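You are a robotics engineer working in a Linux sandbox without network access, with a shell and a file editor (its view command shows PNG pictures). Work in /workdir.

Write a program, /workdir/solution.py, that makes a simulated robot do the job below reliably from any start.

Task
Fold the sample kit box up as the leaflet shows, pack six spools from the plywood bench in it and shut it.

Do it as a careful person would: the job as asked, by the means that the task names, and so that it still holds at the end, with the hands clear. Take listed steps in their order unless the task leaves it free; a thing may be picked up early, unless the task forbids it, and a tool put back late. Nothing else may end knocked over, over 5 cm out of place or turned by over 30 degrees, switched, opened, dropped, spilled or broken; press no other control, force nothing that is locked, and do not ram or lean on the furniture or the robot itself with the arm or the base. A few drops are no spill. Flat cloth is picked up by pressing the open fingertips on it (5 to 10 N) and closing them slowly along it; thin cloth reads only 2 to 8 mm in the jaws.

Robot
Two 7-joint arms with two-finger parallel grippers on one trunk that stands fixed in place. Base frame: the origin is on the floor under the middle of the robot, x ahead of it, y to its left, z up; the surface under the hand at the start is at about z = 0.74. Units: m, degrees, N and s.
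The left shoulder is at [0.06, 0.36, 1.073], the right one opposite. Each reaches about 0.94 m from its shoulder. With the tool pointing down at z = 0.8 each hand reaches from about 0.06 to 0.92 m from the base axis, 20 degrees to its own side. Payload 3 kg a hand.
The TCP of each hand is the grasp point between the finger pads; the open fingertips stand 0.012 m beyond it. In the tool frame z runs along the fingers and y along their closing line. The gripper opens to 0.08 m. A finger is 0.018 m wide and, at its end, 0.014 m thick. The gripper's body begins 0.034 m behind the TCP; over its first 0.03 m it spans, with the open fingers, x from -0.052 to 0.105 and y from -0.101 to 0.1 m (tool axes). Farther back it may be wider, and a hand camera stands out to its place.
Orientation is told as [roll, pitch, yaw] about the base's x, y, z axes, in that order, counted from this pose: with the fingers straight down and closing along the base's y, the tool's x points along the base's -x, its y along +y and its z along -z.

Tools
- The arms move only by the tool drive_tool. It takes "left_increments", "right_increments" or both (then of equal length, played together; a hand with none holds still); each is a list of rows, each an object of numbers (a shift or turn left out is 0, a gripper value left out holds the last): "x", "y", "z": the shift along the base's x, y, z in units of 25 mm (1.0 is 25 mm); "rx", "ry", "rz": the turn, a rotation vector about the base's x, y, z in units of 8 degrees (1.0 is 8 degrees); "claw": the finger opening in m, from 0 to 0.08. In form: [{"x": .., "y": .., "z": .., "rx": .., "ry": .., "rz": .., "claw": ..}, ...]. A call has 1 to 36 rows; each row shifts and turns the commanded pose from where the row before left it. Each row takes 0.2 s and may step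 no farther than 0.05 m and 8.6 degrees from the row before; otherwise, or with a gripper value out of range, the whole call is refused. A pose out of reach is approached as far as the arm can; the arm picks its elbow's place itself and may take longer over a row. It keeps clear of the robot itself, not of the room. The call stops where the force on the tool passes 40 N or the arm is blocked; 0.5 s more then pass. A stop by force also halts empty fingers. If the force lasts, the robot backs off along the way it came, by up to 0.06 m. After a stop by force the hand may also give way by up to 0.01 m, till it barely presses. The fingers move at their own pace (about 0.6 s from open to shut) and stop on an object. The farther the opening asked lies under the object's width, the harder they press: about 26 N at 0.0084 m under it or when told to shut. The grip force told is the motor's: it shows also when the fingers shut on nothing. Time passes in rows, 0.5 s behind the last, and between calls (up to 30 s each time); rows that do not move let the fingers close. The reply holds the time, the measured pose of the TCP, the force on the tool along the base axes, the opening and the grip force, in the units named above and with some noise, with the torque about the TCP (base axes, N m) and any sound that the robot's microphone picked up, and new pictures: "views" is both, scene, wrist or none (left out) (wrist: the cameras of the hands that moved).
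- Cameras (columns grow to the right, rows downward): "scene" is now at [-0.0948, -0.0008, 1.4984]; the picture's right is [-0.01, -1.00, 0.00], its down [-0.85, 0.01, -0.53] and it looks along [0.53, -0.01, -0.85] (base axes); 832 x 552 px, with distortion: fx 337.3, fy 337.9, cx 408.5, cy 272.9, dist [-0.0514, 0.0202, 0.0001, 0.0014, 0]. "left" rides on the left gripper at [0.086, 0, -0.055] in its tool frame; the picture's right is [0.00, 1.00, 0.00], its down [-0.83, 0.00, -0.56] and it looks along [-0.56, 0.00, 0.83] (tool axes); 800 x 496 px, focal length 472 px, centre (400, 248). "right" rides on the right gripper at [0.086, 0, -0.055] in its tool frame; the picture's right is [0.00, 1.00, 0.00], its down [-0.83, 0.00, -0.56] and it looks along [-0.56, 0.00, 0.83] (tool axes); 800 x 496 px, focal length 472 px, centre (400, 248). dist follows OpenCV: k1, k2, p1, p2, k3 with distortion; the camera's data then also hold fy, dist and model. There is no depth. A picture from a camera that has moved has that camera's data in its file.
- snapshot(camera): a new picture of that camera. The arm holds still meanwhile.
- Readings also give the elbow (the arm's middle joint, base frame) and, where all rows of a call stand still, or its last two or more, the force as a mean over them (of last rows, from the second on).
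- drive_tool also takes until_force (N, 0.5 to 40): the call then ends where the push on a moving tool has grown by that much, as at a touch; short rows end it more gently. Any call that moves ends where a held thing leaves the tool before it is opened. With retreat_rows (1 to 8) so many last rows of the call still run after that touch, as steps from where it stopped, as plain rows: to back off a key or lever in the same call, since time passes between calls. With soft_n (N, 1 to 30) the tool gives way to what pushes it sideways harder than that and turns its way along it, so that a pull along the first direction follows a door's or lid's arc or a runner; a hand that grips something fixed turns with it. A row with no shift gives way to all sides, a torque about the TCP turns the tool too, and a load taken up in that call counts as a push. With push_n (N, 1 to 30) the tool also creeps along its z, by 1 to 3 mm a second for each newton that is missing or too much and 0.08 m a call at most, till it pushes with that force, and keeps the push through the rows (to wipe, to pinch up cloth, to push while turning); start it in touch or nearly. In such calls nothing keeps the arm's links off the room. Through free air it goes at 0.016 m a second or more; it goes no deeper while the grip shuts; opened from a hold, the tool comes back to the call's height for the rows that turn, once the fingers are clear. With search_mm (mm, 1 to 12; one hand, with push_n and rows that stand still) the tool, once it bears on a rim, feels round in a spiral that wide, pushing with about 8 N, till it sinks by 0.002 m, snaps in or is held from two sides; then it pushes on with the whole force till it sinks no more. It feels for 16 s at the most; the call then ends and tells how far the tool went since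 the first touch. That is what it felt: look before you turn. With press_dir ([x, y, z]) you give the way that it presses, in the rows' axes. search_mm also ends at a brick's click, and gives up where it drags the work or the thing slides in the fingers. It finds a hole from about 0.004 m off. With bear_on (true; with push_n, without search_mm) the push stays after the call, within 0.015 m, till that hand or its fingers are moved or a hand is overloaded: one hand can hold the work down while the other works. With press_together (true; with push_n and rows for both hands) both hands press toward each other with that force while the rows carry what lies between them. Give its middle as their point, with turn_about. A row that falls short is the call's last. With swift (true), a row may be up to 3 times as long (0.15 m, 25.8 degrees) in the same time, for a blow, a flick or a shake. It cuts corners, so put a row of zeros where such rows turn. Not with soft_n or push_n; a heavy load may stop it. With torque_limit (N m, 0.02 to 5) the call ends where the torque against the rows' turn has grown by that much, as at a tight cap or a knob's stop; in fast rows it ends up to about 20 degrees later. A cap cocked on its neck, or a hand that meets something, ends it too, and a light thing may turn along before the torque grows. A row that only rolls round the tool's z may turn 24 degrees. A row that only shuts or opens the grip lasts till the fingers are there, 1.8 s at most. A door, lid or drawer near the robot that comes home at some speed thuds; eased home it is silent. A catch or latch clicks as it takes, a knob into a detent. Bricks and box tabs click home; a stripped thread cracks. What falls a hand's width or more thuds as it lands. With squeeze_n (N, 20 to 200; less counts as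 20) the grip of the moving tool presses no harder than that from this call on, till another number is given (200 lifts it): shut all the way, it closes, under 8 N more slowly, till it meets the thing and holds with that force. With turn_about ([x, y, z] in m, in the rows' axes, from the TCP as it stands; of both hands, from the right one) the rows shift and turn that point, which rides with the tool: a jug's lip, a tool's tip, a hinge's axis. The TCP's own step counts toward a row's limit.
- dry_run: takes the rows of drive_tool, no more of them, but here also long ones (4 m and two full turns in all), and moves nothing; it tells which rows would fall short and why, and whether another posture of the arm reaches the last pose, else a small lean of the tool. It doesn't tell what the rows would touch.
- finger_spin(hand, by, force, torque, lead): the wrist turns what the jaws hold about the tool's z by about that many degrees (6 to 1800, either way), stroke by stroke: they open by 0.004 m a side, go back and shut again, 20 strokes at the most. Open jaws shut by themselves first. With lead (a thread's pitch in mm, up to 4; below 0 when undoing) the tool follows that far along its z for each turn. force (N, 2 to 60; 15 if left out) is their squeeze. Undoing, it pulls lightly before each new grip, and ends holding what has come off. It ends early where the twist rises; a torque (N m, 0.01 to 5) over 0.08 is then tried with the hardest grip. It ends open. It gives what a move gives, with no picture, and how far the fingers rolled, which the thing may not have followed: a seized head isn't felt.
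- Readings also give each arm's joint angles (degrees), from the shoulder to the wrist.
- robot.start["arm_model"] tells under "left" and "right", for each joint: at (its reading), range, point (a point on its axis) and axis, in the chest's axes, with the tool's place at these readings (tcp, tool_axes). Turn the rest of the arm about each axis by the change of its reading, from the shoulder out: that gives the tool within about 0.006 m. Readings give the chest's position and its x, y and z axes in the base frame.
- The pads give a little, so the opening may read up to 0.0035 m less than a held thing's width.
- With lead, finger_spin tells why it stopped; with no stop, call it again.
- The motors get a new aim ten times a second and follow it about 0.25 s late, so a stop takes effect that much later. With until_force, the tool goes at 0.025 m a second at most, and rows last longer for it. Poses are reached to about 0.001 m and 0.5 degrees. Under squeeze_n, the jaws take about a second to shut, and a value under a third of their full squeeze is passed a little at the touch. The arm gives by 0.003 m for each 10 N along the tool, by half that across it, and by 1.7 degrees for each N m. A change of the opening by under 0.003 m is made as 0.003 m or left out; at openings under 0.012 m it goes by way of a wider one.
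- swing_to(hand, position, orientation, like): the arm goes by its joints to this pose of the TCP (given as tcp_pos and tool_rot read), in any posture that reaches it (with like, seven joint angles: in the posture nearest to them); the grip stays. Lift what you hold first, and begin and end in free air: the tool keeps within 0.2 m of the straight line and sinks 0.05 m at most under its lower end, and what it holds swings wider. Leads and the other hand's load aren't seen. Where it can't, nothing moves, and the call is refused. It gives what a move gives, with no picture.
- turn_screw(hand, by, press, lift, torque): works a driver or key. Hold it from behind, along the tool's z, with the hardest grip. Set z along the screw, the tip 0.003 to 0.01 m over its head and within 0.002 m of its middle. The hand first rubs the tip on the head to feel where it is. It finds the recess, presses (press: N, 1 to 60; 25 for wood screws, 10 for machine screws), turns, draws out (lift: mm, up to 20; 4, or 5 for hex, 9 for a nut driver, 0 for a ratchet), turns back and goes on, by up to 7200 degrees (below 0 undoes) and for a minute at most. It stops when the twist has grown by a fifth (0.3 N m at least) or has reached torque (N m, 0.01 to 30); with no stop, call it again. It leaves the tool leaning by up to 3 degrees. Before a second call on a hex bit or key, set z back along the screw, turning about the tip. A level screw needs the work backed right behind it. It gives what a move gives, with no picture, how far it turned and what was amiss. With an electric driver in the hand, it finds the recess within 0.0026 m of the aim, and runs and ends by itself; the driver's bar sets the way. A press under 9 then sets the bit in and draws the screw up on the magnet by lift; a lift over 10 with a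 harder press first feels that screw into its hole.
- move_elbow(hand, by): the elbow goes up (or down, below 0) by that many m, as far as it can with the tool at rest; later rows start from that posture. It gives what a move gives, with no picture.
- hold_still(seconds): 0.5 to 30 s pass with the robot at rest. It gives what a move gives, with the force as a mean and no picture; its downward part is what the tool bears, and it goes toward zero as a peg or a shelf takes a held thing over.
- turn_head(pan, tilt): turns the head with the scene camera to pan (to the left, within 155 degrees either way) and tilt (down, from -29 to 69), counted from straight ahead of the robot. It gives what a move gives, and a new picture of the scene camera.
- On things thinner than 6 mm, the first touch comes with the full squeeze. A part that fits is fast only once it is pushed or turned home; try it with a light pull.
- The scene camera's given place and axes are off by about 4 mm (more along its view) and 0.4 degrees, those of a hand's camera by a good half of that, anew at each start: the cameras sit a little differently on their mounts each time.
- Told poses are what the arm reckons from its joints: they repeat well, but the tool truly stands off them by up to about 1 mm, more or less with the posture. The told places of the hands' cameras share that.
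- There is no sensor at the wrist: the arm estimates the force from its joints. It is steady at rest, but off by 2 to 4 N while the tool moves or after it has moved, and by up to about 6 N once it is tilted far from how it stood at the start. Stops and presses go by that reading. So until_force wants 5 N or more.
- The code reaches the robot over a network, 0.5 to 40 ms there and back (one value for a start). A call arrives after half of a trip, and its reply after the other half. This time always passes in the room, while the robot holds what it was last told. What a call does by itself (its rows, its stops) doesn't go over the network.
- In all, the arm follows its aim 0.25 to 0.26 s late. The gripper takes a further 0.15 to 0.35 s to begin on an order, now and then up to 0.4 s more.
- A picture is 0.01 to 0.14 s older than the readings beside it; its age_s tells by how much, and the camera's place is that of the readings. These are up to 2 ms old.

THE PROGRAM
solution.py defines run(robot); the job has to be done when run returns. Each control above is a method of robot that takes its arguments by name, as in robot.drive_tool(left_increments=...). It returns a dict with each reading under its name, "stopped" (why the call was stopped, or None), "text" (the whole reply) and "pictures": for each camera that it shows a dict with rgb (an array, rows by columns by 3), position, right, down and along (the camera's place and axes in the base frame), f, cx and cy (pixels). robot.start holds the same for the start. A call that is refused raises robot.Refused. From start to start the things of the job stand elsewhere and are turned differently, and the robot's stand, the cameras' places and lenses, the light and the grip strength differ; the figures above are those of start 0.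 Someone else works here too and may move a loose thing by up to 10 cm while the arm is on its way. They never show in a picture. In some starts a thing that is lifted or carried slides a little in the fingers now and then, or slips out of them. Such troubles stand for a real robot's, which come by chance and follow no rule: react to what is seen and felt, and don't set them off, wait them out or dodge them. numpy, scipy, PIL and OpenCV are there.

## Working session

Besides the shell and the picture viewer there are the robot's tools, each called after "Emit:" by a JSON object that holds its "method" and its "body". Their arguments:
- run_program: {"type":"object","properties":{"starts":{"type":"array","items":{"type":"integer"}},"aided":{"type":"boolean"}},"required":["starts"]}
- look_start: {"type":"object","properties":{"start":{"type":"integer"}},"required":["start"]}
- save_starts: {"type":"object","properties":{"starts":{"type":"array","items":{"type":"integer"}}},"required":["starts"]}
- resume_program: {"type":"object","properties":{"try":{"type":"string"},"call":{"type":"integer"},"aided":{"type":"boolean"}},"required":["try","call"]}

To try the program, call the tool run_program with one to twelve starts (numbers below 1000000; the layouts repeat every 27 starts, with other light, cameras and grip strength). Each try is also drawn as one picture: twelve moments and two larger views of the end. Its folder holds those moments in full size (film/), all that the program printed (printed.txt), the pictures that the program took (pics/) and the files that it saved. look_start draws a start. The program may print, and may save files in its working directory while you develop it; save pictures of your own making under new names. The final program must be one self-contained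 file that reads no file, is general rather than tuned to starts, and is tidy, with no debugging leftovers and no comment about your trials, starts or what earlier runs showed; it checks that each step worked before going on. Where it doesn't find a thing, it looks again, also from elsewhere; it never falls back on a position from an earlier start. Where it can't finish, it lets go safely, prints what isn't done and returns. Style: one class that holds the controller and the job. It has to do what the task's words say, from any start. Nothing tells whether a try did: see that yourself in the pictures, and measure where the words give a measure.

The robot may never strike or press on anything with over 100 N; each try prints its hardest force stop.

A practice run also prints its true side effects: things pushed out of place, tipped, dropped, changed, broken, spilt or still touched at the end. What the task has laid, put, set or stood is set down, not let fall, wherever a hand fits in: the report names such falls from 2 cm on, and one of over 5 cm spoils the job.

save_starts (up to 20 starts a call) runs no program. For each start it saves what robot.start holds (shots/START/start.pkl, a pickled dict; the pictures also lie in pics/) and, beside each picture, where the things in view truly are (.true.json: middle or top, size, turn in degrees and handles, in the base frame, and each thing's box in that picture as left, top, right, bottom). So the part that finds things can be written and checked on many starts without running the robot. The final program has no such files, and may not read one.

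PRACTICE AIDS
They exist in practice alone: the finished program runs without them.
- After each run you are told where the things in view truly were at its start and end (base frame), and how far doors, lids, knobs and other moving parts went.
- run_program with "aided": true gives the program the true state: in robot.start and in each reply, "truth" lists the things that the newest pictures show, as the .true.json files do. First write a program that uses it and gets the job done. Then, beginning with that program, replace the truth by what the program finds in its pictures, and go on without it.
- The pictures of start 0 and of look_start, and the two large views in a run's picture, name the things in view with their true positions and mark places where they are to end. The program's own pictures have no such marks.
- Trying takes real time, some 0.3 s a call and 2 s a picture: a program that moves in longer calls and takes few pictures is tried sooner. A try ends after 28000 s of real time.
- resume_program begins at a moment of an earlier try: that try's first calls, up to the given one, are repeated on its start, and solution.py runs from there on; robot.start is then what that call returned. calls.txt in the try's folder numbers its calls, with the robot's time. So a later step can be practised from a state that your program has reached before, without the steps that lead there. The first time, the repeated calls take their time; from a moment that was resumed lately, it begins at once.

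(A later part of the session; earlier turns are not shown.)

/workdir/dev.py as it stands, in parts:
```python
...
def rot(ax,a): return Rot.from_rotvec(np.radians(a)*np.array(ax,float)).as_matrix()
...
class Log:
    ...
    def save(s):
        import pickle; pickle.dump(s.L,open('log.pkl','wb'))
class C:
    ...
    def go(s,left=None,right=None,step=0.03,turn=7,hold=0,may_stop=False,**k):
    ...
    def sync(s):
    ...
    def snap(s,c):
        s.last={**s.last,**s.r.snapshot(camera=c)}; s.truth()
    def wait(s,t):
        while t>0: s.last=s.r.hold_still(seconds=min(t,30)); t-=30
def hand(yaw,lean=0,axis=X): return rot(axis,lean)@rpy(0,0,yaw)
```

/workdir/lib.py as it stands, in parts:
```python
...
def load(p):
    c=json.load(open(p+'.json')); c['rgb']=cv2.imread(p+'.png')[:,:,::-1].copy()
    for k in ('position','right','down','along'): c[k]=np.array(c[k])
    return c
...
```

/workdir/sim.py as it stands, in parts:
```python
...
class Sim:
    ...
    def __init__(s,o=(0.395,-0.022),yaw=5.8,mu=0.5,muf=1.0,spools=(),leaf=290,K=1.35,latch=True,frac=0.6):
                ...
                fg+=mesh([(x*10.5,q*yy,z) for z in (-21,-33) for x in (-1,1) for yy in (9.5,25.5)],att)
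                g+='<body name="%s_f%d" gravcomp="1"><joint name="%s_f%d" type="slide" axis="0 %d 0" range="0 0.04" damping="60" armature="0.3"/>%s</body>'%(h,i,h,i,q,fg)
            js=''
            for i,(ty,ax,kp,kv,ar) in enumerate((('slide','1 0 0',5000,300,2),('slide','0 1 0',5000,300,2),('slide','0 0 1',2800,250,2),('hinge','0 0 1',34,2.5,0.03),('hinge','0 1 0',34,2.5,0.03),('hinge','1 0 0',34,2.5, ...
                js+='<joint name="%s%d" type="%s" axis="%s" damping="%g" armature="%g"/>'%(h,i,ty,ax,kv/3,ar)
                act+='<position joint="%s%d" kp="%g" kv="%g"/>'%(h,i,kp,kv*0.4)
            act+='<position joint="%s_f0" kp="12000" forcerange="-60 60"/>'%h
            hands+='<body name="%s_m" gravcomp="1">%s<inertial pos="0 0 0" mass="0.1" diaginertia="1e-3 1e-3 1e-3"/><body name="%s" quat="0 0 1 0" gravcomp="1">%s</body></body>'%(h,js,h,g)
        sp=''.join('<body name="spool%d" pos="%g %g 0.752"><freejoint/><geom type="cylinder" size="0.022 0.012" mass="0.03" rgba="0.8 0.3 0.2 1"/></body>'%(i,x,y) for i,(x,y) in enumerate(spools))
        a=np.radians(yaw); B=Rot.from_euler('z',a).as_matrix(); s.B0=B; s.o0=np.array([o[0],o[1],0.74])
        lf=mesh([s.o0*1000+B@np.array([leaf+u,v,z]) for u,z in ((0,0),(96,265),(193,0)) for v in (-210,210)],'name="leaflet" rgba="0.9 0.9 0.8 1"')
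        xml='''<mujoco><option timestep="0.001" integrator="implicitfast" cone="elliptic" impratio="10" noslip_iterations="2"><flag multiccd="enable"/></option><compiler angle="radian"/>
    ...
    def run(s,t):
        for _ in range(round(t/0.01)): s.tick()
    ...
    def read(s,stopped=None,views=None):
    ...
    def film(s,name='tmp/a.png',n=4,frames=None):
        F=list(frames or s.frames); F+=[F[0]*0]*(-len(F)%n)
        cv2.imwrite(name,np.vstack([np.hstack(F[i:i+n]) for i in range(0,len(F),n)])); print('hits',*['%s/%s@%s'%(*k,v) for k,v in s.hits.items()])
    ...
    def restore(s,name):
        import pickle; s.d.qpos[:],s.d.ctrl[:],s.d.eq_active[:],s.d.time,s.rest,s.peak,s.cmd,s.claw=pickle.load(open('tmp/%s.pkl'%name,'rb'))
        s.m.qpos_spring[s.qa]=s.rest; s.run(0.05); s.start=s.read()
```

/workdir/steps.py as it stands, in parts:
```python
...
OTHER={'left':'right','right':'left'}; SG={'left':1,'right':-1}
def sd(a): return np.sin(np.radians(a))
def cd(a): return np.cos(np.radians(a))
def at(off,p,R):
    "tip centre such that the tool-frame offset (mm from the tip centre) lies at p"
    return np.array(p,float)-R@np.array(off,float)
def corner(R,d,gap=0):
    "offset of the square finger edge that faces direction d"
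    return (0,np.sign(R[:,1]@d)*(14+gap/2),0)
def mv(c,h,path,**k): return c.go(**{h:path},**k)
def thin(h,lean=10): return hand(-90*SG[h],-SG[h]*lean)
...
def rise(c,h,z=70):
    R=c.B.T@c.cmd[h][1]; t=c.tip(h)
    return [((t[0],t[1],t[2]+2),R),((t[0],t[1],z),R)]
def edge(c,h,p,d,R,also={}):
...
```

```bash
cd /workdir && cat > tab.py <<'EOF'
import json,glob,numpy as np
for s in range(14):
    T={}; sp=[]
    for f in glob.glob('shots/%d/pics/*.true.json'%s):
        J=json.load(open(f)); J=J if isinstance(J,list) else J.get('things',J)
        for x in J:
            if x['name']=='spool':
                if x['centre'] not in sp: sp.append(x['centre'])
            else: T[x['name']]=x
    b=T['sample kit box']; a=np.radians(b['yaw']+90); B=np.array([[np.cos(a),-np.sin(a)],[np.sin(a),np.cos(a)]]); o=np.array(b['centre'][:2])
    f=lambda p:np.round(1000*B.T@(np.array(p[:2])-o)).astype(int).tolist()
    l=T.get('box leaflet'); L=''
    if l: L=(l['centre'][:2],l['yaw'],f(np.array(l['centre'][:2])+[-0.0965,0.21]),f(np.array(l['centre'][:2])+[-0.0965,-0.21]))
    print(s,o,b['yaw']+90,L,sorted(f(p) for p in sp))
EOF
python3 tab.py; python3 - <<'EOF'
import cv2,numpy as np
I=[cv2.imread('/workdir/shots/%d/pics/000_scene.png'%s)[40:400,180:660] for s in range(12)]
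cv2.imwrite('/workdir/tmp/a.png',np.vstack([np.hstack(I[i:i+4]) for i in (0,4,8)]))
EOF
```

```text
0 [ 0.395 -0.022] 6.0  [[-132, 222], [-71, -269], [-68, -190], [-50, 254], [99, -195], [114, 186]]
1 [0.498 0.046] 7.0  [[-123, -216], [-75, 208], [-53, -332], [112, 265], [174, -235], [185, 188]]
2 [ 0.486 -0.128] 16.0  [[-163, -239], [-76, -190], [-30, 190], [36, -283], [78, 280], [145, 202]]
3 [0.493 0.03 ] 2.0  [[-162, -165], [-156, 211], [-67, -194], [-45, 282], [38, 343], [97, -196]]
4 [ 0.399 -0.04 ] 4.0 ([0.782, -0.044], -90.0, [300, 186], [271, -233]) [[-151, -216], [-95, -299], [-94, 236], [-20, -236], [75, 194], [133, 275]]
5 [0.418 0.   ] 20.0  [[-146, -146], [-75, -179], [12, 234], [13, -209], [106, 288], [171, 205]]
6 [0.375 0.012] 15.0 ([0.789, -0.03], -90.0, [350, 80], [241, -326]) [[-167, -199], [-58, 197], [-25, -348], [37, 193], [73, -284], [113, 157]]
7 [0.576 0.013] 5.0  [[-92, -235], [-54, 248], [-6, -316], [36, -217], [93, 289], [109, 207]]
8 [ 0.466 -0.116] -7.0  [[-164, 238], [-14, -164], [62, 246], [72, -177], [93, -270], [106, 327]]
9 [ 0.446 -0.106] 3.0  [[-125, 240], [-121, -259], [-103, -172], [-48, 257], [2, -206], [73, 231]]
10 [ 0.421 -0.043] -8.0  [[-106, -223], [-104, 181], [-23, -362], [-18, 263], [7, 183], [29, -253]]
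11 [ 0.38  -0.089] 11.0  [[-102, -225], [-56, 224], [-35, -363], [44, -294], [69, 204], [161, 175]]
12 [ 0.428 -0.055] -13.0  [[-165, 214], [-81, 161], [-26, -229], [2, 203], [138, -295], [168, -211]]
13 [0.495 0.022] -19.0  [[-155, 153], [-107, 251], [-15, 225], [55, -201], [116, -294], [217, -178]]
```

View /workdir/tmp/a.png

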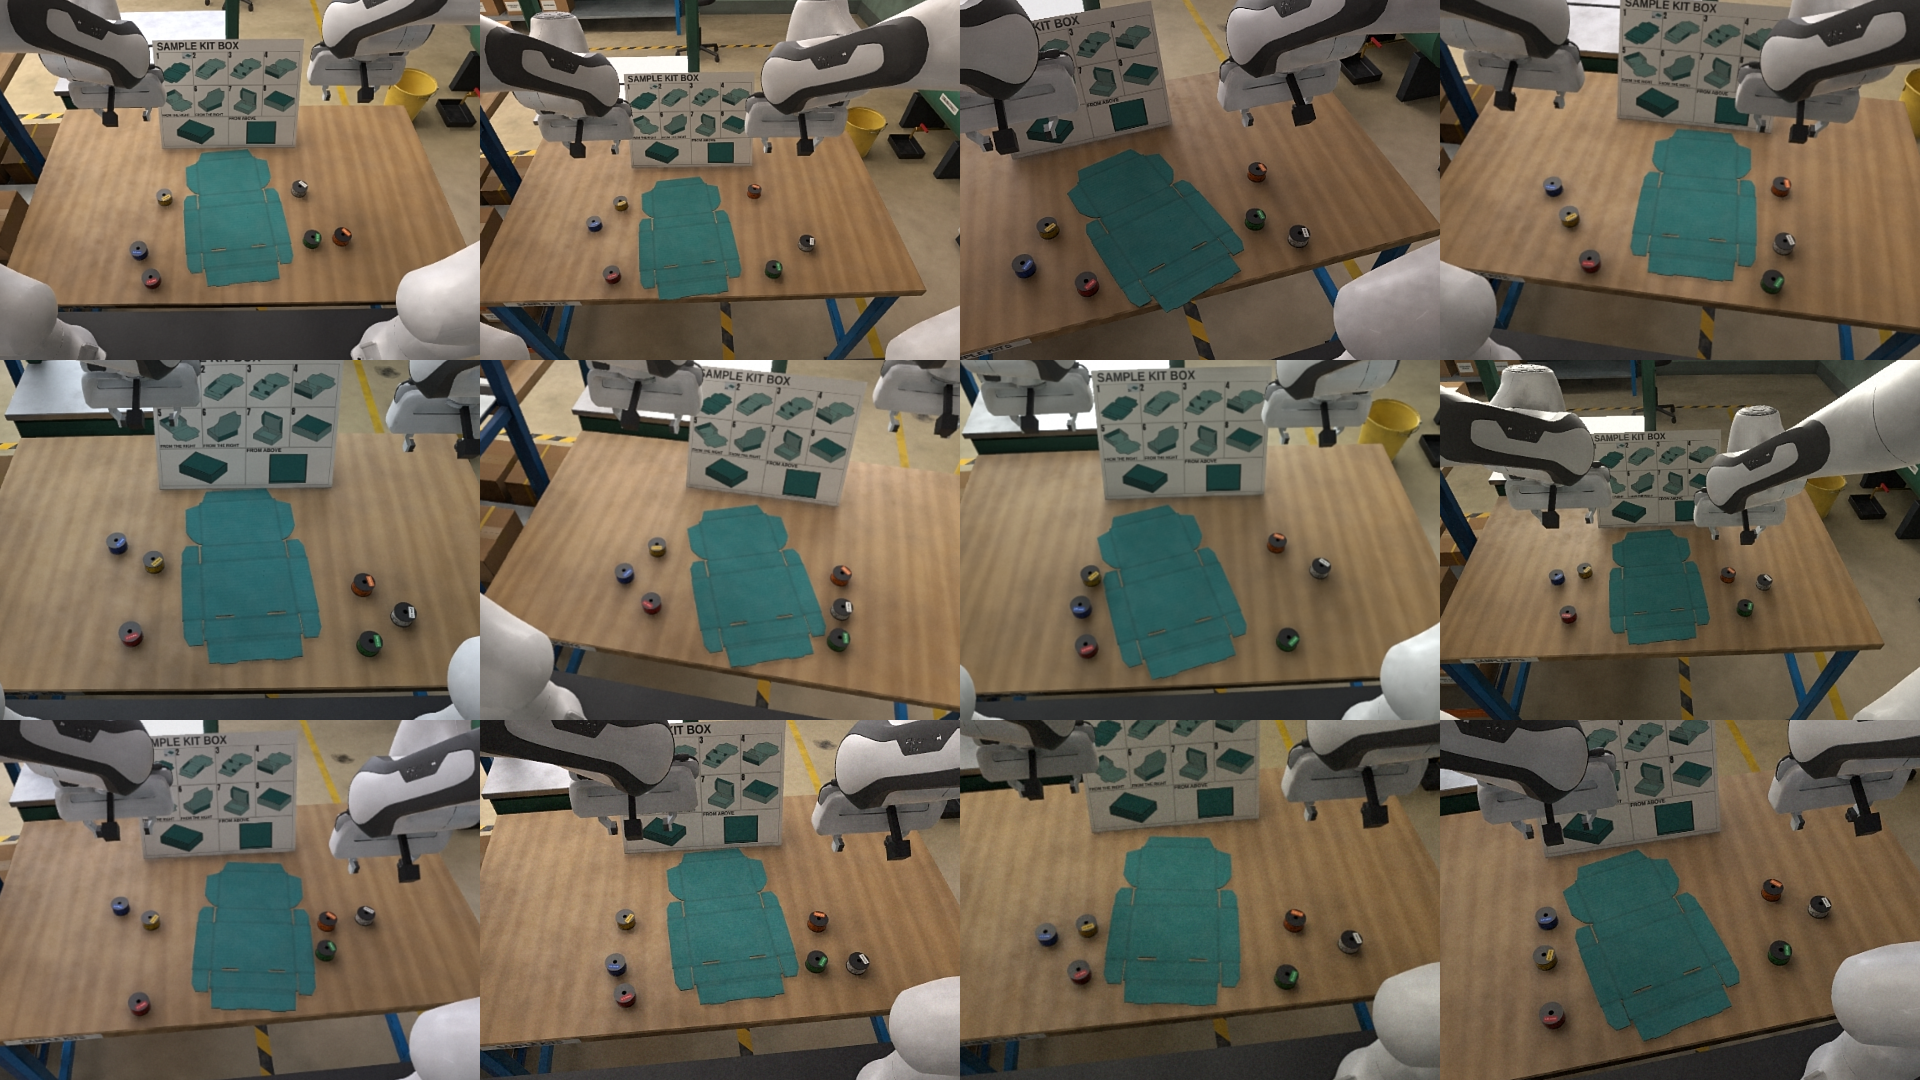

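```bash
cd /workdir && cat > lid.py <<'EOF'
def lidp(b,lam,l,w=0):
    "(u,z) of the point l along the lid and w off its inner side"
    t=b+lam
    return np.array([71.5+43.2*cd(b)+l*cd(t)-w*sd(t),1.35+43.2*sd(b)+l*sd(t)+w*cd(t)])
def floor(h,depth=9): 
    g=SG[h]; R=hand(0,-6,Y)
    return [((-18,g*20,z),R,50,st) for z,st in ((70,30),(9,20),(3,1.5),(4-depth,2))]
def raise_lid(c,h,u0=205,top=100):
    g=SG[h]; o=OTHER[h]; R=hand(0)
    e,z0=edge(c,h,(u0,g*125),-g*Y,R,{o:floor(o)}); e=abs(e[1]); print('edge',e,z0)
    t=np.array([u0-71.5,0,z0+0.7-1.35])
    def P(a,dv):
        return (np.array([71.5,g*(e+14-dv),1.35])+rot(Y,-a)@t,hand(0,-0.45*a,Y),0)
    mv(c,h,[P(a,np.interp(a,(0,8,60),(2.5,3.5,5))) for a in [1,2,3,4,6,8,10]+list(range(16,top+1,6))],step=0.015,hold=3,views='wrist')
    c.wait(3)
    mv(c,h,[P(a,5) for a in range(top-8,55,-8)]+[P(56,-20)],step=0.02,views='wrist')
def fork(h,t=85,yaw=0): return rot(Z,SG[h]*yaw)@hand(90*SG[h],-SG[h]*t)
def wing(c,h,b0=40,end=150,l0=52):
    g=SG[h]
    def K(b,v=110):
        u,z=lidp(b,min(10,max(0,b-50)*0.3),np.interp(b,(b0,90),(65,l0)),-1.35); return (np.array([u+14,g*v,z-9*np.interp(b,(70,90),(1,0))]),fork(h,np.interp(b,(b0,70),(70,85)),np.interp(b,(b0,80),(25,0))),0)
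    p=K(b0,150); mv(c,h,[(p[0]+Z*60,p[1],0),p,K(b0)])
    mv(c,h,[K(b) for b in np.linspace(b0,90,11)],step=0.012,views='wrist')
    R=fork(h); z=44.5+l0
    def F(s,w,gap): return (np.array([71.5-w+gap/2,g*(89.6-s),z]),R,gap)
    def A(a,r,lean,gap): return F(-r*cd(a)-1.35*sd(a),r*sd(a)-1.35*cd(a)+lean-14,gap)
    mv(c,h,[F(-29,-8,0)]+[A(a,r,lean,gap) for a,r,lean,gap in ((12,29,10,0),(25,29,10,0),(38,30,10,10),(50,31,9,20),(62,32,8,30),(74,33,7,40),(85,34,6,40))],step=0.004,views='wrist')
    def B(a,r,lean,clear):
        w=r*sd(a)-1.35*cd(a); return F(-r*cd(a)-1.35*sd(a)+1,w+lean,w+1.35+clear)
    mv(c,h,[B(100,22,5,14),B(110,22,4,10),B(120,23,3,6),B(130,23,2,2)],step=0.003,views='wrist')
    mv(c,h,[B(140,23,0,0),B(end,23,0,0)],step=0.002,hold=3,views='wrist'); c.wait(6); c.snap(h)
    mv(c,h,[F(17,30,60),F(17,35,80),F(17,35,80),F(-45,35,80)],views='wrist')
def flap(c,h,end=100):
    g=SG[h]; R0_=hand(-90*g)
    def P(b,f,claw,r=7):
        p=lidp(b,0,133)+r*np.array([cd(b+f),sd(b+f)]); return (np.array([p[0],0,p[1]]),rot(Y,90-b-f)@R0_,claw)
    mv(c,h,[P(55,10,80,70),P(55,10,80,45),P(55,8,80)],views='wrist')
    mv(c,h,[P(57,4,50),P(59,2,25),P(60,0,10),P(60,0,0)],hold=4,views='wrist')
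    mv(c,h,[P(np.interp(f,(0,end),(60,46)),f,0) for f in np.linspace(0,end,15)[1:]],views='wrist'); c.wait(4)
    mv(c,h,[P(50,f,0) for f in (85,72,60)]+[P(50,60,30)]*3+[P(50,60,30,70)],views='wrist')
EOF
cat > t3.py <<'EOF'
from sim import *
from arm import *
exec(open('dev.py').read()); exec(open('steps.py').read()); exec(open('lid.py').read())
s=Sim(mu=float(sys.argv[1]),muf=float(sys.argv[2])); s.restore('front'); c=C(s); c.sync(); s.view=(-130,30); s.zoom=1000; s.at=(80,0,90)
try:
    c.go(right=[((-60,-150,150),hand(90),0),((150,-160,120),hand(0),0)]); c.go(left=[((0,60,120),hand(0),50)])
    raise_lid(c,'right'); mv(c,'right',[((150,-200,180),hand(0),0),((150,-200,180),fork('right',60),0)]); wing(c,'right'); 
    c.go(left=rise(c,'left')+[((50,200,180),fork('left',60),0)]); c.sync(); c.go(right=[((0,-150,150),hand(0),50)]+floor('right')); wing(c,'left'); s.save('wings')
    c.go(right=rise(c,'right')+[((0,-250,150),hand(0),50)]); c.go(left=[((100,150,250),hand(0),80),((150,50,250),hand(-90),80)]); c.sync(); flap(c,'left'); s.save('flap')
finally: s.film(n=5)
EOF
python3 t3.py 0.5 1.0 | cut -c1-200
```

```text
t189.5 r tip[ 150. -160.  120.] F[ 0.3 -0.1  0. ] o0.0  
t191.0 l tip[ -0.  60. 120.] F[-0.1  0.1 -0. ] o50.0  
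t194.9 l tip[-18.   20.    3.1] F[ 0.1 -0.  22.6] o50.0 r tip[ 205.  -107.     2.6] F[ 0.  -0.1  6. ] o0.0  
t196.8 r tip[ 205.  -143.     0.6] F[-0. -0. -0.] o0.0  
t197.9 r tip[ 205.1 -138.6    0.6] F[ 0.6 -2.9  0.1] o-0.2  
t198.6 r tip[ 205.3 -137.5    0.7] F[ 1.7 -5.7  0.2] o-0.4  
t199.3 r tip[ 205.5 -136.8    0.7] F[ 2.3 -6.8  0.2] o-0.5  
edge 122.80000000000001 -0.1000000000000002
t204.8 r tip[  49.3 -133.3  133.8] F[ 1.3 -7.2  2.3] o-0.5  
    BOX [0.3914, -0.0177, 0.7412] -84.81 t0.0, BW=80.4, FW=87.7, IN=79.7, LID=12.1, TOP=82.0, lbe=89.1, lfe=89.4, ls=92.2, rbe=89.1, rfe=89.4, rlw=25.8, rs=91.5
t210.0 r tip[ 146.8 -156.8  111.6] F[ 0.  -0.1  0. ] o0.0  
    BOX [0.3923, -0.0189, 0.7412] -84.63 t0.0, BW=40.1, FW=87.5, IN=79.3, TOP=81.6, lbe=89.1, lfe=89.4, ls=92.1, rbe=89.0, rfe=89.4, rlw=7.8, rs=91.6
t214.3 r tip[ 150. -200.  180.] F[-0. -0. -0.] o0.0  
t216.4 r tip[ 170.  -112.5   62.5] F[  4.1 -12.7   4.4] o-0.6  
t219.1 r tip[  78.4 -110.2   95.1] F[ 2.8 -0.9 -2.5] o-0.2  
    BOX [0.3924, -0.0187, 0.7412] -84.23 t0.1, BW=85.8, FW=87.5, IN=79.2, LID=6.6, TOP=81.3, lbe=89.3, lfe=89.4, ls=92.2, rbe=89.3, rfe=89.4, rlw=16.7, rs=91.6
t222.8 r tip[ 66.3 -94.9  95.7] F[ 3.4 -5.2 -2.4] o39.4  
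    BOX [0.3931, -0.0191, 0.7413] -84.05 t0.1, BW=90.7, FW=87.4, IN=79.1, LID=6.8, TOP=80.9, lbe=90.1, lfe=89.4, ls=92.1, rbe=90.1, rfe=89.4, rlw=80.2, rs=91.8
t225.1 r tip[ 62.2 -76.9  96.7] F[  1.7 -10.1   0.4] o21.6  
    BOX [0.3934, -0.0176, 0.7412] -84.12 t0.1, BW=86.5, FW=87.4, IN=79.3, LID=7.1, TOP=81.1, lbe=89.3, lfe=89.4, ls=92.2, rbe=89.4, rfe=89.4, rlw=124.3, rs=91.8
t227.0 r tip[ 66.4 -72.   97.2] F[  2.6 -13.1   1.9] o15.5  
    BOX [0.3944, -0.0179, 0.7412] -83.64 t0.1, BW=86.7, FW=87.4, IN=79.3, LID=5.4, TOP=81.2, lbe=89.3, lfe=89.4, ls=92.2, rbe=89.3, rfe=89.4, rlw=141.8, rs=92.0
    BOX [0.3943, -0.0178, 0.7412] -83.6 t0.1, BW=86.7, FW=87.4, IN=79.2, LID=5.4, TOP=81.2, lbe=89.3, lfe=89.4, ls=92.2, rbe=89.3, rfe=89.4, rlw=142.7, rs=91.9
t235.0 r tip[  76.5 -134.6   96.5] F[ 0.  0. -0.] o80.0  
    BOX [0.3945, -0.0187, 0.7412] -83.68 t0.0, BW=47.7, FW=87.4, IN=79.1, LID=-0.5, TOP=81.2, lbe=89.2, lfe=89.4, ls=92.2, rbe=89.2, rfe=89.4, rlw=85.7, rs=91.9
t239.5 l tip[ 50. 200. 180.] F[-0.  0. -0.] o0.0  
t247.0 r tip[-18. -20.   3.] F[ 0.1 -0.  22.5] o50.0  
t249.3 l tip[169.5 112.1  61.5] F[ 1.9 10.8  1.7] o-0.4  
t252.0 l tip[ 78.4 110.1  95.3] F[ 2.7  0.6 -2. ] o-0.2  
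    BOX [0.3937, -0.0197, 0.7412] -83.75 t0.1, BW=90.5, FW=87.6, IN=80.2, LID=6.0, TOP=81.7, lbe=89.7, lfe=89.4, llw=5.2, ls=92.1, rbe=89.7, rfe=89.4, rlw=85.4, rs=92.0
t255.7 l tip[66.5 95.  95.8] F[ 4.   5.2 -2. ] o39.3  
    BOX [0.394, -0.0194, 0.7413] -84.09 t0.1, BW=90.8, FW=87.5, IN=79.1, LID=9.2, TOP=81.4, lbe=90.1, lfe=89.4, llw=80.1, ls=92.2, rbe=90.1, rfe=89.4, rlw=85.6, rs=92.0
t258.0 l tip[62.2 76.9 97. ] F[ 1.6 10.1  1.4] o21.6  
    BOX [0.3941, -0.0211, 0.7412] -83.82 t0.1, BW=87.1, FW=87.7, IN=79.5, LID=7.1, TOP=81.9, lbe=89.4, lfe=89.4, llw=124.7, ls=92.1, rbe=89.4, rfe=89.4, rlw=85.5, rs=92.2
t259.9 l tip[66.3 72.1 97.6] F[ 2.3 13.6  2.9] o15.2  
    BOX [0.3948, -0.0206, 0.7412] -84.09 t0.1, BW=86.6, FW=87.5, IN=79.2, LID=6.2, TOP=81.4, lbe=89.3, lfe=89.4, llw=143.0, ls=92.1, rbe=89.3, rfe=89.4, rlw=85.5, rs=92.1
    BOX [0.3948, -0.0208, 0.7412] -84.14 t0.1, BW=86.7, FW=87.5, IN=79.2, LID=6.1, TOP=81.3, lbe=89.3, lfe=89.4, llw=143.4, ls=92.0, rbe=89.3, rfe=89.4, rlw=85.4, rs=92.2
t267.9 l tip[ 76.5 134.6  96.5] F[ 0. -0. -0.] o80.0  
    BOX [0.3948, -0.0199, 0.7412] -84.08 t0.0, BW=49.6, FW=87.5, IN=79.2, TOP=81.3, lbe=89.3, lfe=89.4, llw=86.7, ls=92.0, rbe=89.3, rfe=89.4, rlw=85.4, rs=92.2
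t271.0 r tip[   0. -250.  150.] F[ 0.  -0.1  0. ] o50.0  
t277.5 l tip[150.  50. 250.] F[ 0. -0.  0.] o80.0  
t279.4 l tip[175.7   0.  151.9] F[ 0.  0. -0.] o80.0  
    BOX [0.3948, -0.0199, 0.7413] -84.08 t0.0, BW=49.3, FW=87.5, IN=79.2, TOP=81.3, lbe=89.2, lfe=89.4, llw=86.7, ls=92.0, rbe=89.3, rfe=89.4, rlw=85.4, rs=92.2
t281.5 l tip[163.1   0.  160. ] F[ 0.  -0.  -0.1] o2.3  
    BOX [0.3902, -0.0207, 0.7425] -83.96 t0.9, BW=56.3, FLAP=1.4, FW=87.5, IN=79.2, LID=1.3, TOP=81.4, lbe=89.2, lfe=89.4, llw=86.7, ls=91.9, rbe=89.0, rfe=89.4, rlw=85.4, rs=92.2
t284.8 l tip[188.2  -0.2 132.9] F[ 0.7 -1.2  2.7] o3.8  
    BOX [0.3939, -0.0204, 0.746] -84.05 t3.8, BW=47.5, FLAP=93.4, FW=87.5, IN=79.4, LID=2.5, TOP=81.7, lbe=89.2, lfe=89.4, llw=86.8, ls=91.7, rbe=89.0, rfe=89.5, rlw=85.3, rs=92.2
t292.0 l tip[160.8  -0.  202.1] F[-0. -0. -0.] o30.0  
    BOX [0.395, -0.0199, 0.7413] -84.07 t0.0, BW=49.4, FLAP=52.9, FW=87.6, IN=79.3, TOP=81.8, lbe=88.8, lfe=89.4, llw=86.8, ls=91.6, rbe=88.6, rfe=89.5, rlw=85.3, rs=92.2
hits left_body/right_body@188.2
```

View /workdir/tmp/a.png

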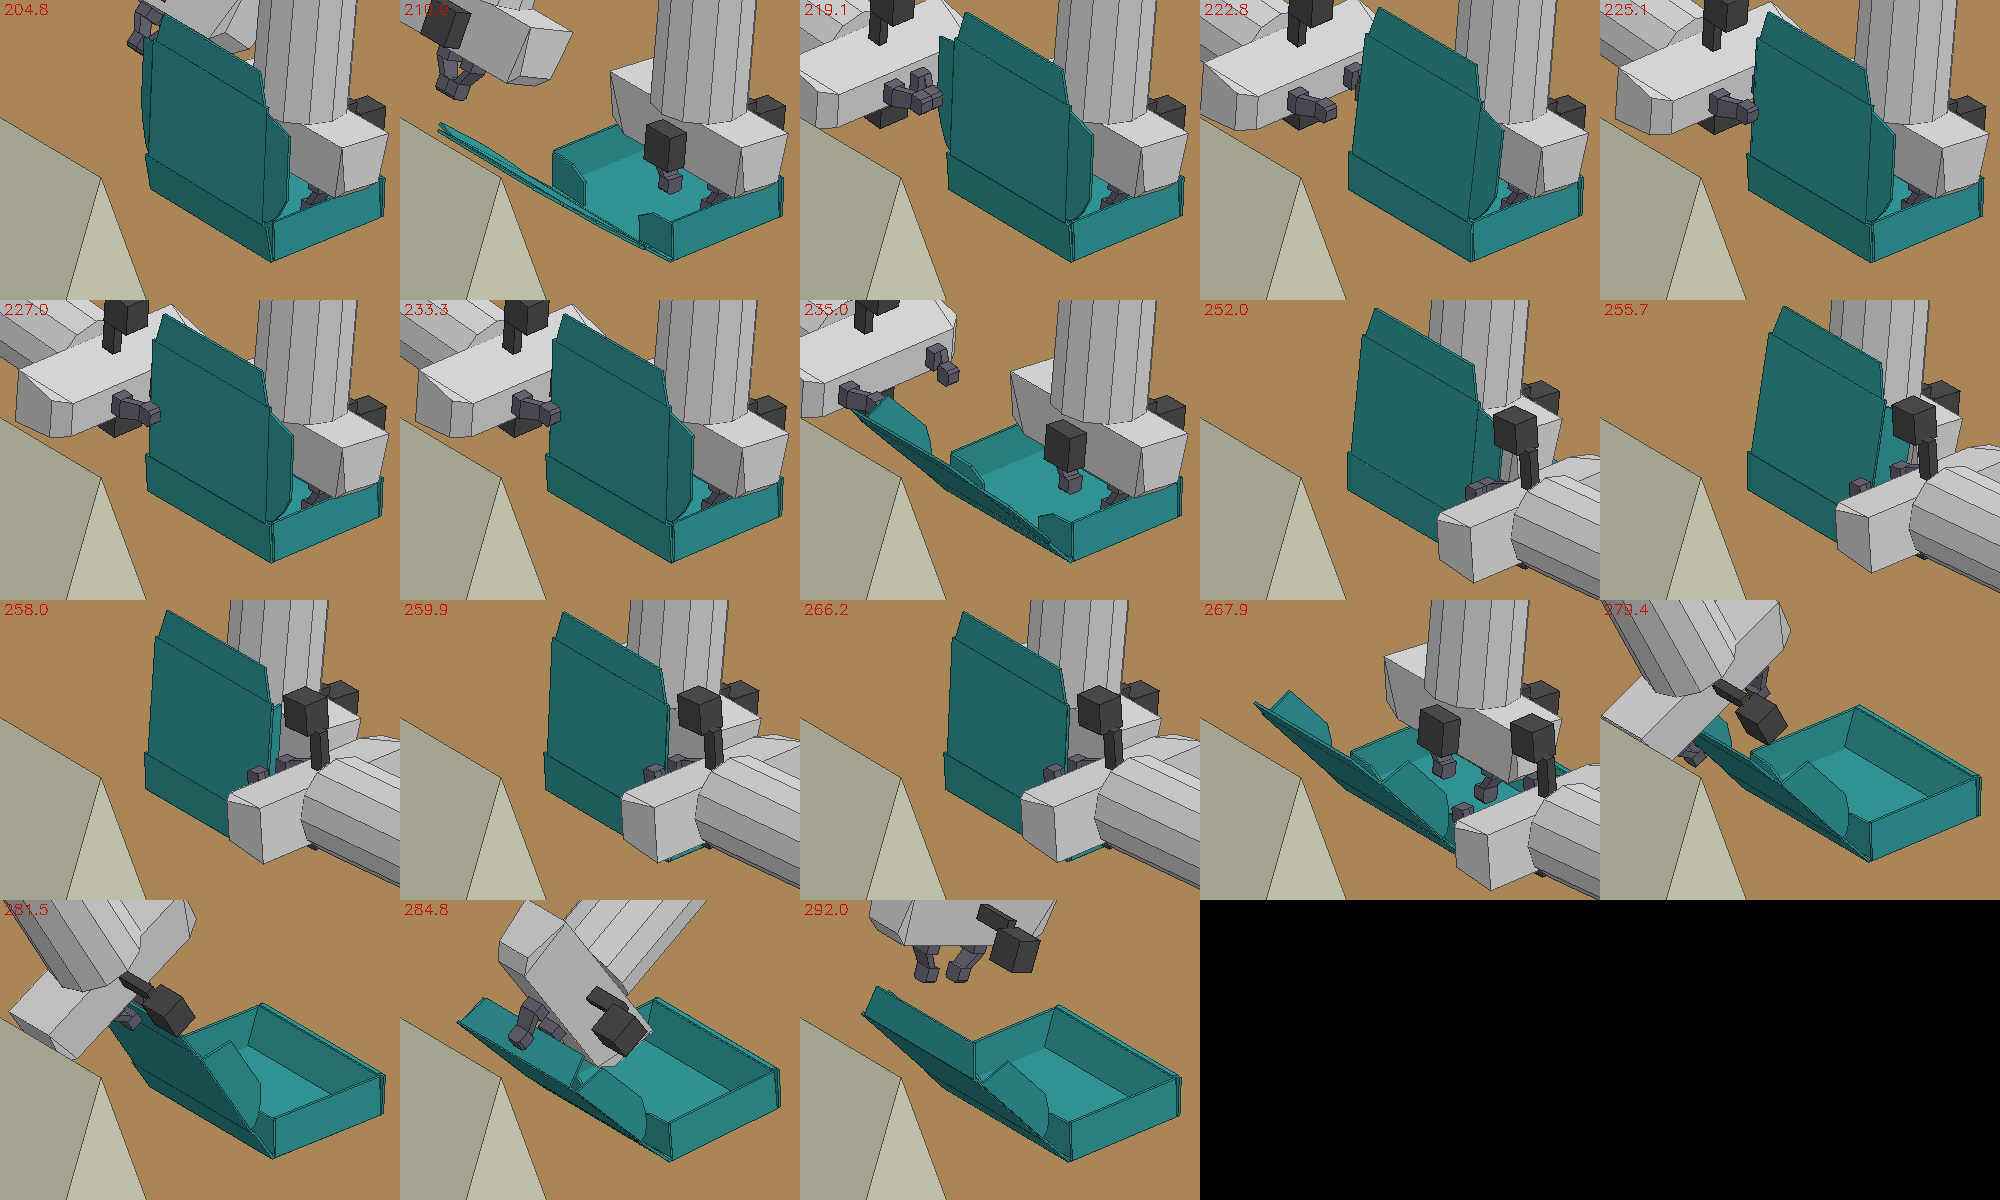

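```bash
cd /workdir && python3 - <<'EOF'
s=open('sim.py').read()
s=s.replace("import pickle; s.d.qpos[:],s.d.ctrl[:]","import pickle; q,s.d.ctrl[:]").replace("        s.m.qpos_spring[s.qa]=s.rest; s.run(0.05)","        s.d.qpos[:len(q)]=q; s.m.qpos_spring[s.qa]=s.rest; s.run(0.05)")
s=s.replace('mass="0.03" rgba="0.8 0.3 0.2 1"','mass="0.02" friction="0.5" rgba="0.8 0.3 0.2 1"')
open('sim.py','w').write(s)
s=open('lid.py').read()
s=s.replace("def wing(c,h,b0=40,end=150","def wing(c,h,b0=32,end=155").replace("(65,l0)","(75,l0)")
s+='''def shut(c,a,f0=56):
    b=OTHER[a]; g=SG[a]
    def RA(lean): return rot(Y,lean)@thin(a,8)
    def A(t,l,lean,out=0):
        R=RA(lean); u,z=lidp(min(t,90),max(0,t-90),l,-1.35-out); return (at(corner(R,-X),(u,g*40,z),R),R,0)
    RB=rot(Y,-10)@thin(b,10)
    def B(e,f,r=24,out=0):
        p=180-e+f; u,z=lidp(90,90-e,133)+r*np.array([cd(p),sd(p)])+(1.35+out)*np.array([sd(p),-cd(p)]); return (at(corner(RB,X),(u,-g*40,z),RB),RB,0)
    def Wl(z): return ((-68,-g*40,z),thin(b,10),0,3 if z<52 else 30)
    def F(t,dz=0):
        u,z=lidp(t,0,133); return ((u+17,g*40,z-9+dz),RA(5),0)
    c.go(**{a:[F(40,70),F(40,70),F(40),F(40)],b:[Wl(110),Wl(54),Wl(50),Wl(41)]},views='both')
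    mv(c,a,[F(t) for t in (50,60,70,80,88)]+[A(t,122,l) for t,l in ((97,8),(106,12),(115,16))],step=0.015,views='both')
    p=B(35,f0,out=30)[0]
    mv(c,b,[Wl(52),((-125,-g*40,75),RB,0),((-125,-g*40,p[2]),RB,0)])
    mv(c,a,[A(t,l,n) for t,l,n in ((122,105,20),(129,88,24),(135,72,28),(140,58,30),(145,48,30))],step=0.01,views='both')
    mv(c,b,[B(35,f0,out=30),B(35,f0,out=6)]);mv(c,b,[B(35,f) for f in (f0,65,75,85,95,104)],step=0.005,views='both')
    E_=(31,27,23,19,16,13.5)
    c.go(**{a:[A(180-e,48,30) for e in E_],b:[B(e,105) for e in E_]},step=0.005,views='both')
    p=B(13.5,105)[0]
    mv(c,b,[(p+[-15,0,3],RB,0),(p+[-15,0,50],RB,0)],views='both')
    mv(c,a,[A(174,48,30),A(180,48,30,-2)],step=0.003,views='both')
    mv(c,b,[((-48,-g*40,90),thin(b,10),0),((-48,-g*40,62),thin(b,10),0),((-48,-g*40,45),thin(b,10),0,3)],views='both')
    c.wait(3)
    c.go(**{a:rise(c,a,120),b:rise(c,b,120)},views='both'); c.wait(3); c.snap('scene')
'''
open('lid.py','w').write(s)
EOF
cat > t4.py <<'EOF'
from sim import *
from arm import *
exec(open('dev.py').read()); exec(open('steps.py').read()); exec(open('lid.py').read())
s=Sim(mu=float(sys.argv[1]),muf=float(sys.argv[2]),spools=[(0.2+0.06*i,0.5) for i in range(6)]); s.restore('flap'); c=C(s); c.sync(); s.view=(-100,15); s.zoom=1200; s.at=(30,0,90)
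for i in range(6):
    s.d.qpos[len(s.d.qpos)-42+7*i:][:3]=c.o+c.B@np.array([(-21,27)[i%2],(i//2-1)*51,15])/1000
try:
    c.go(left=[((150,60,250),thin('left'),0)],right=[((-70,-100,150),thin('right'),0)]); shut(c,'left')
finally: s.film(n=4)
EOF
python3 t4.py 0.5 1.0 | cut -c1-200 | sed 's/l[bf]e=[0-9.]*, //g;s/r[bf]e=[0-9.]*, //g'
```

```text
t295.2 l tip[150.  60. 250.] F[ 0.  0. -0.] o0.0 r tip[ -70. -100.  150.] F[-0.  0.  0.] o0.0  
t302.2 l tip[223.8  39.9 106.3] F[ 1.5 -0.4  2. ] o-0.1 r tip[-67.5 -40.1  47.1] F[ 2.6 -0.4 17. ] o0.2  
    BOX [0.395, -0.0201, 0.7412] -84.03 t0.1, BW=42.2, FLAP=60.7, FW=87.9, IN=80.2, LID=-1.7, TOP=85.4, llw=86.8, ls=91.6, rlw=86.5, rs=92.2
t306.7 l tip[ 39.9  40.1 160.1] F[26.7  0.1 23.1] o-1.0  
    BOX [0.3876, -0.0207, 0.7412] -83.16 t0.1, BW=90.8, FLAP=53.5, FW=89.0, IN=80.7, LID=16.2, TOP=90.2, llw=86.7, ls=90.7, rlw=81.5, rs=92.2
t308.6 r tip[-125.   -40.   139.1] F[0. 0. 0.] o0.0  
t311.5 l tip[46.1 41.  73.1] F[ 6.1  5.  19.5] o0.0  
    BOX [0.3128, -0.0491, 0.7856] -72.66 t38.4, BW=38.5, FLAP=74.2, FW=87.8, IN=79.7, LID=74.0, TOP=82.8, llw=86.7, ls=90.3, rlw=86.1, rs=92.1
t312.6 r tip[-76.3 -40.  116.7] F[ 0. -0. -0.] o0.0  
t314.5 r tip[-61.1 -40.   96.5] F[ 0. -0.  0.] o0.0  
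    BOX [0.3113, -0.0504, 0.7857] -72.55 t38.5, BW=38.5, FLAP=74.2, FW=87.8, IN=79.8, LID=74.0, TOP=82.9, llw=86.6, ls=90.5, rlw=86.6, rs=92.0
t317.4 l tip[39.2 41.  69.7] F[12.1  3.7 53.6] o0.0 r tip[-72.6 -40.1  49.8] F[-0.9 -0.3  1.7] o0.0  
    BOX [0.2982, -0.0552, 0.758] -72.23 t13.5, BW=13.1, FLAP=68.4, FW=88.0, IN=80.5, LID=78.5, TOP=83.2, llw=86.7, ls=89.7, rlw=86.6, rs=91.7
t318.5 r tip[-87.3 -40.   99.1] F[0. 0. 0.] o0.0  
    BOX [0.3062, -0.0525, 0.7789] -72.4 t31.8, BW=31.5, FLAP=67.5, FW=87.6, IN=79.8, LID=79.3, TOP=82.0, llw=85.7, ls=89.3, rlw=86.4, rs=91.2
t320.2 l tip[38.4 41.  67.2] F[17.9  3.8 81. ] o0.0  
    BOX [0.3055, -0.0527, 0.7787] -72.59 t31.6, BW=31.1, FLAP=65.7, FW=87.7, IN=80.3, LID=79.6, TOP=82.1, llw=86.1, ls=89.5, rlw=86.3, rs=91.2
t322.5 r tip[-48. -40.  45.] F[-0.3 -0.2  0.1] o0.0  
    BOX [0.276, -0.1509, 0.7926] -42.64 t45.8, BW=45.8, FLAP=63.8, FW=87.8, IN=80.2, LID=33.9, TOP=82.9, llw=86.2, ls=89.3, rlw=86.3, rs=90.4
t327.1 l tip[ 35.8  40.2 120. ] F[-0. -0.  0.] o0.0 r tip[-48.  -40.  120.1] F[-0.1 -0.   0.2] o-0.0  
    BOX [0.2647, -0.1634, 0.768] -42.56 t22.0, BW=42.2, FLAP=52.5, FW=87.8, IN=80.1, LID=37.7, TOP=82.8, llw=86.2, ls=89.2, rlw=86.3, rs=90.3
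    BOX [0.2647, -0.1634, 0.7681] -42.56 t22.0, BW=42.2, FLAP=52.5, FW=87.8, IN=80.1, LID=37.7, TOP=82.8, llw=86.2, ls=89.3, rlw=86.3, rs=90.3
hits FLAP/left_body@300.1 right_body/rlw@305.8 LID/right_body@306.0 FLAP/right_body@307.1 LID/left_body@310.0 TOP/right_body@314.9 FW/right_body@314.9
```

View /workdir/tmp/a.png

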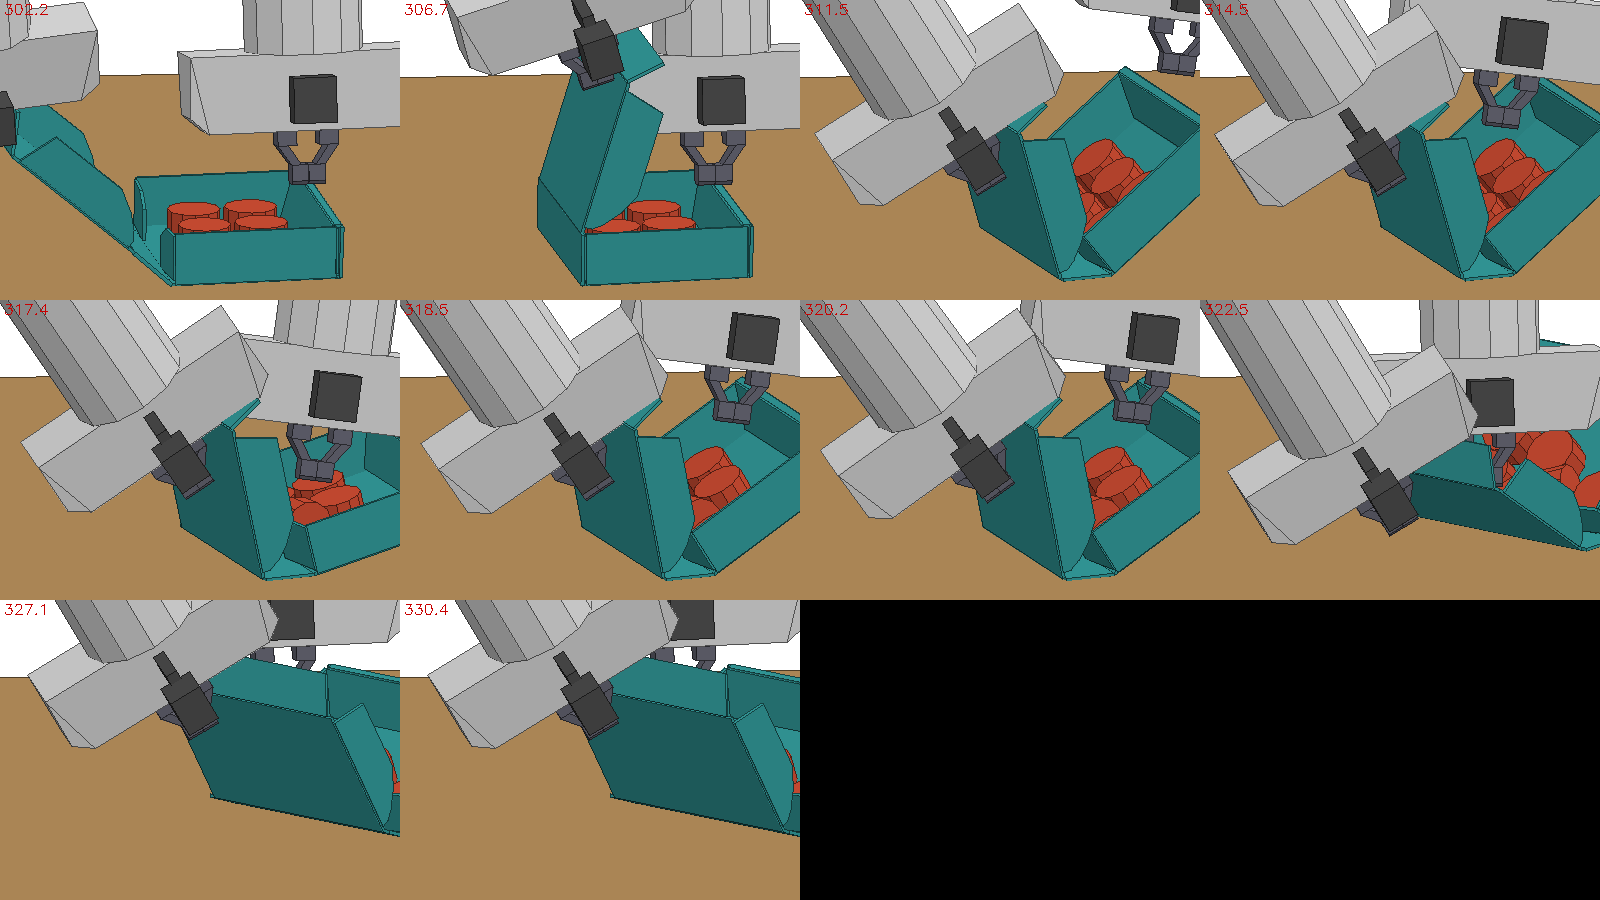

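```bash
cd /workdir && python3 - <<'EOF'
s=open('lid.py').read()
s=s[:s.index('def shut')]+'''def shut(c,a,f0=56,l0=50):
    b=OTHER[a]; g=SG[a]
    def A(t,out=0,v=78):
        R=fork(a,np.interp(t,(40,70,100,135),(70,85,85,60)),np.interp(t,(40,70),(20,0))); top=t<90
        u,z=lidp(min(t,90),max(0,t-90),l0+18*top,-1.35-out); return (at(np.add(corner(R,-X),(9 if top else -9,0,-3)),(u,g*v,z),R),R,0)
    RB=hand(0,-8,Y); vb=-g*15
    def B(e,f,r=25,out=0):
        p=180-e+f; u,z=lidp(90,90-e,133)+r*np.array([cd(p),sd(p)])+(1.35+out)*np.array([sd(p),-cd(p)]); return (at((-8,0,-1.5),(u,vb,z),RB),RB,30)
    def Wl(z): return ((-68,vb,z),RB,30,3 if z<52 else 30)
    p=A(30,0,135)
    c.go(**{a:[(p[0]+Z*60,p[1],0),p,p,A(30)],b:[Wl(110),Wl(54),Wl(50),Wl(41)]},views='both')
    mv(c,a,[A(t) for t in (40,50,60,70,80,89,91,99,107,115)],step=0.012,views='both')
    p=B(35,f0,out=30)[0]
    mv(c,b,[Wl(52),((-135,vb,75),RB,30),((-135,vb,p[2]),RB,30)])
    mv(c,a,[A(t) for t in (121,127,133,139,145)],step=0.01,views='both')
    mv(c,b,[B(35,f0,out=30),B(35,f0,out=6)]);mv(c,b,[B(35,f) for f in (f0,65,75,85,95,104)],step=0.005,views='both')
    E_=(31,27,23,19,16,13.5)
    c.go(**{a:[A(180-e) for e in E_],b:[B(e,105) for e in E_]},step=0.005,views='both')
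    p=B(13.5,105)[0]
    mv(c,b,[(p+[-15,0,3],RB,30),(p+[-15,0,50],RB,30)],views='both')
    mv(c,a,[A(174),A(180,-2)],step=0.003,views='both')
    mv(c,b,[((-48,vb,90),RB,30),((-48,vb,62),RB,30),((-48,vb,45),RB,30,3)],views='both')
    c.wait(3)
    c.go(**{a:rise(c,a,120),b:rise(c,b,120)},views='both'); c.wait(3); c.snap('scene')
'''
open('lid.py','w').write(s)
s=open('t4.py').read().replace("c.go(left=[((150,60,250),thin('left'),0)],right=[((-70,-100,150),thin('right'),0)])","c.go(left=[((150,60,250),thin('left'),0),((150,200,200),hand(0),0),((150,200,200),fork('left',60),0)],right=[((-70,-100,150),hand(0),0)])").replace("(-100,15)","(100,15)")
open('t4.py','w').write(s)
EOF
python3 t4.py 0.5 1.0 | cut -c1-200 | sed 's/l[bf]e=[0-9.]*, //g;s/r[bf]e=[0-9.]*, //g'
```

```text
t299.3 l tip[150. 200. 200.] F[-0.  0. -0.] o0.0 r tip[ -70. -100.  150.] F[-0. -0. -0.] o0.0  
t305.2 l tip[181.5  83.   46.3] F[-0.   0.1  0. ] o0.0 r tip[-67.6 -15.   46.4] F[ 2.1  0.  15.1] o30.0  
    BOX [0.3951, -0.0199, 0.7413] -84.06 t0.1, BW=49.2, FLAP=52.3, FW=87.7, IN=80.0, TOP=84.2, llw=88.2, ls=91.6, rlw=86.4, rs=92.2
t308.9 l tip[66.5 72.5 99. ] F[ 4.5 -0.6  2. ] o-0.3  
    BOX [0.3947, -0.0202, 0.7417] -84.04 t0.4, BW=91.0, FLAP=52.2, FW=88.0, IN=80.4, LID=20.7, TOP=84.5, llw=88.1, ls=91.7, rlw=86.5, rs=92.2
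t310.8 r tip[-135.   -15.   138.5] F[0. 0. 0.] o30.0  
t312.3 l tip[45.4 71.1 81.1] F[0.3 1.1 1.2] o0.0  
    BOX [0.331, -0.0675, 0.7413] -67.18 t0.0, BW=56.3, FLAP=61.1, FW=87.9, IN=80.3, LID=5.4, TOP=83.2, llw=87.8, ls=91.7, rlw=86.5, rs=92.2
t313.4 r tip[-71.1 -15.  116.1] F[ 0. -0. -0.] o30.0  
t315.3 r tip[-55.4 -15.   95.4] F[0. 0. 0.] o30.0  
    BOX [0.3309, -0.0676, 0.7413] -67.19 t0.0, BW=56.4, FLAP=61.1, FW=87.9, IN=80.4, LID=5.2, TOP=83.2, llw=87.8, ls=91.7, rlw=86.5, rs=92.2
t318.2 l tip[37.3 71.2 64.6] F[0.5 1.6 2. ] o0.0 r tip[-66.2 -15.   48. ] F[-0.  0. -0.] o30.0  
    BOX [0.3293, -0.0729, 0.7413] -68.07 t0.0, BW=54.7, FLAP=67.3, FW=87.9, IN=80.4, LID=6.1, TOP=83.2, llw=87.8, ls=91.7, rlw=86.5, rs=92.2
t319.3 r tip[-81.2 -15.   98. ] F[ 0. -0.  0.] o30.0  
    BOX [0.3293, -0.073, 0.7413] -68.09 t0.0, BW=54.8, FLAP=67.4, FW=87.9, IN=80.4, LID=6.0, TOP=83.2, llw=87.9, ls=91.7, rlw=86.4, rs=92.2
t321.0 l tip[35.6 71.1 50.6] F[0.3 1.  1. ] o0.0  
    BOX [0.3283, -0.0758, 0.7413] -68.63 t0.0, BW=50.0, FLAP=51.8, FW=87.9, IN=80.4, LID=3.4, TOP=83.2, llw=95.0, ls=91.7, rlw=86.4, rs=92.2
t323.3 r tip[-48. -15.  45.] F[-0. -0. -0.] o30.0  
    BOX [0.3282, -0.0759, 0.7413] -68.64 t0.0, BW=50.1, FLAP=51.9, FW=87.9, IN=80.4, LID=3.2, TOP=83.2, llw=94.8, ls=91.7, rlw=86.4, rs=92.2
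t327.9 l tip[ 35.6  71.1 119.8] F[ 0.1  0.2 -0.6] o-0.0 r tip[-48. -15. 120.] F[0. 0. 0.] o30.0  
    BOX [0.3283, -0.0768, 0.7447] -69.1 t2.7, BW=61.0, FLAP=52.0, FW=87.9, IN=80.4, LID=5.7, TOP=83.2, llw=87.9, ls=91.7, rlw=86.4, rs=92.2
    BOX [0.3283, -0.0769, 0.7444] -69.1 t2.5, BW=61.4, FLAP=52.0, FW=87.9, IN=80.4, LID=5.7, TOP=83.2, llw=87.9, ls=91.7, rlw=86.4, rs=92.2
hits left_body/llw@304.7 FLAP/left_cam@311.6 left_cam/llw@319.7
```

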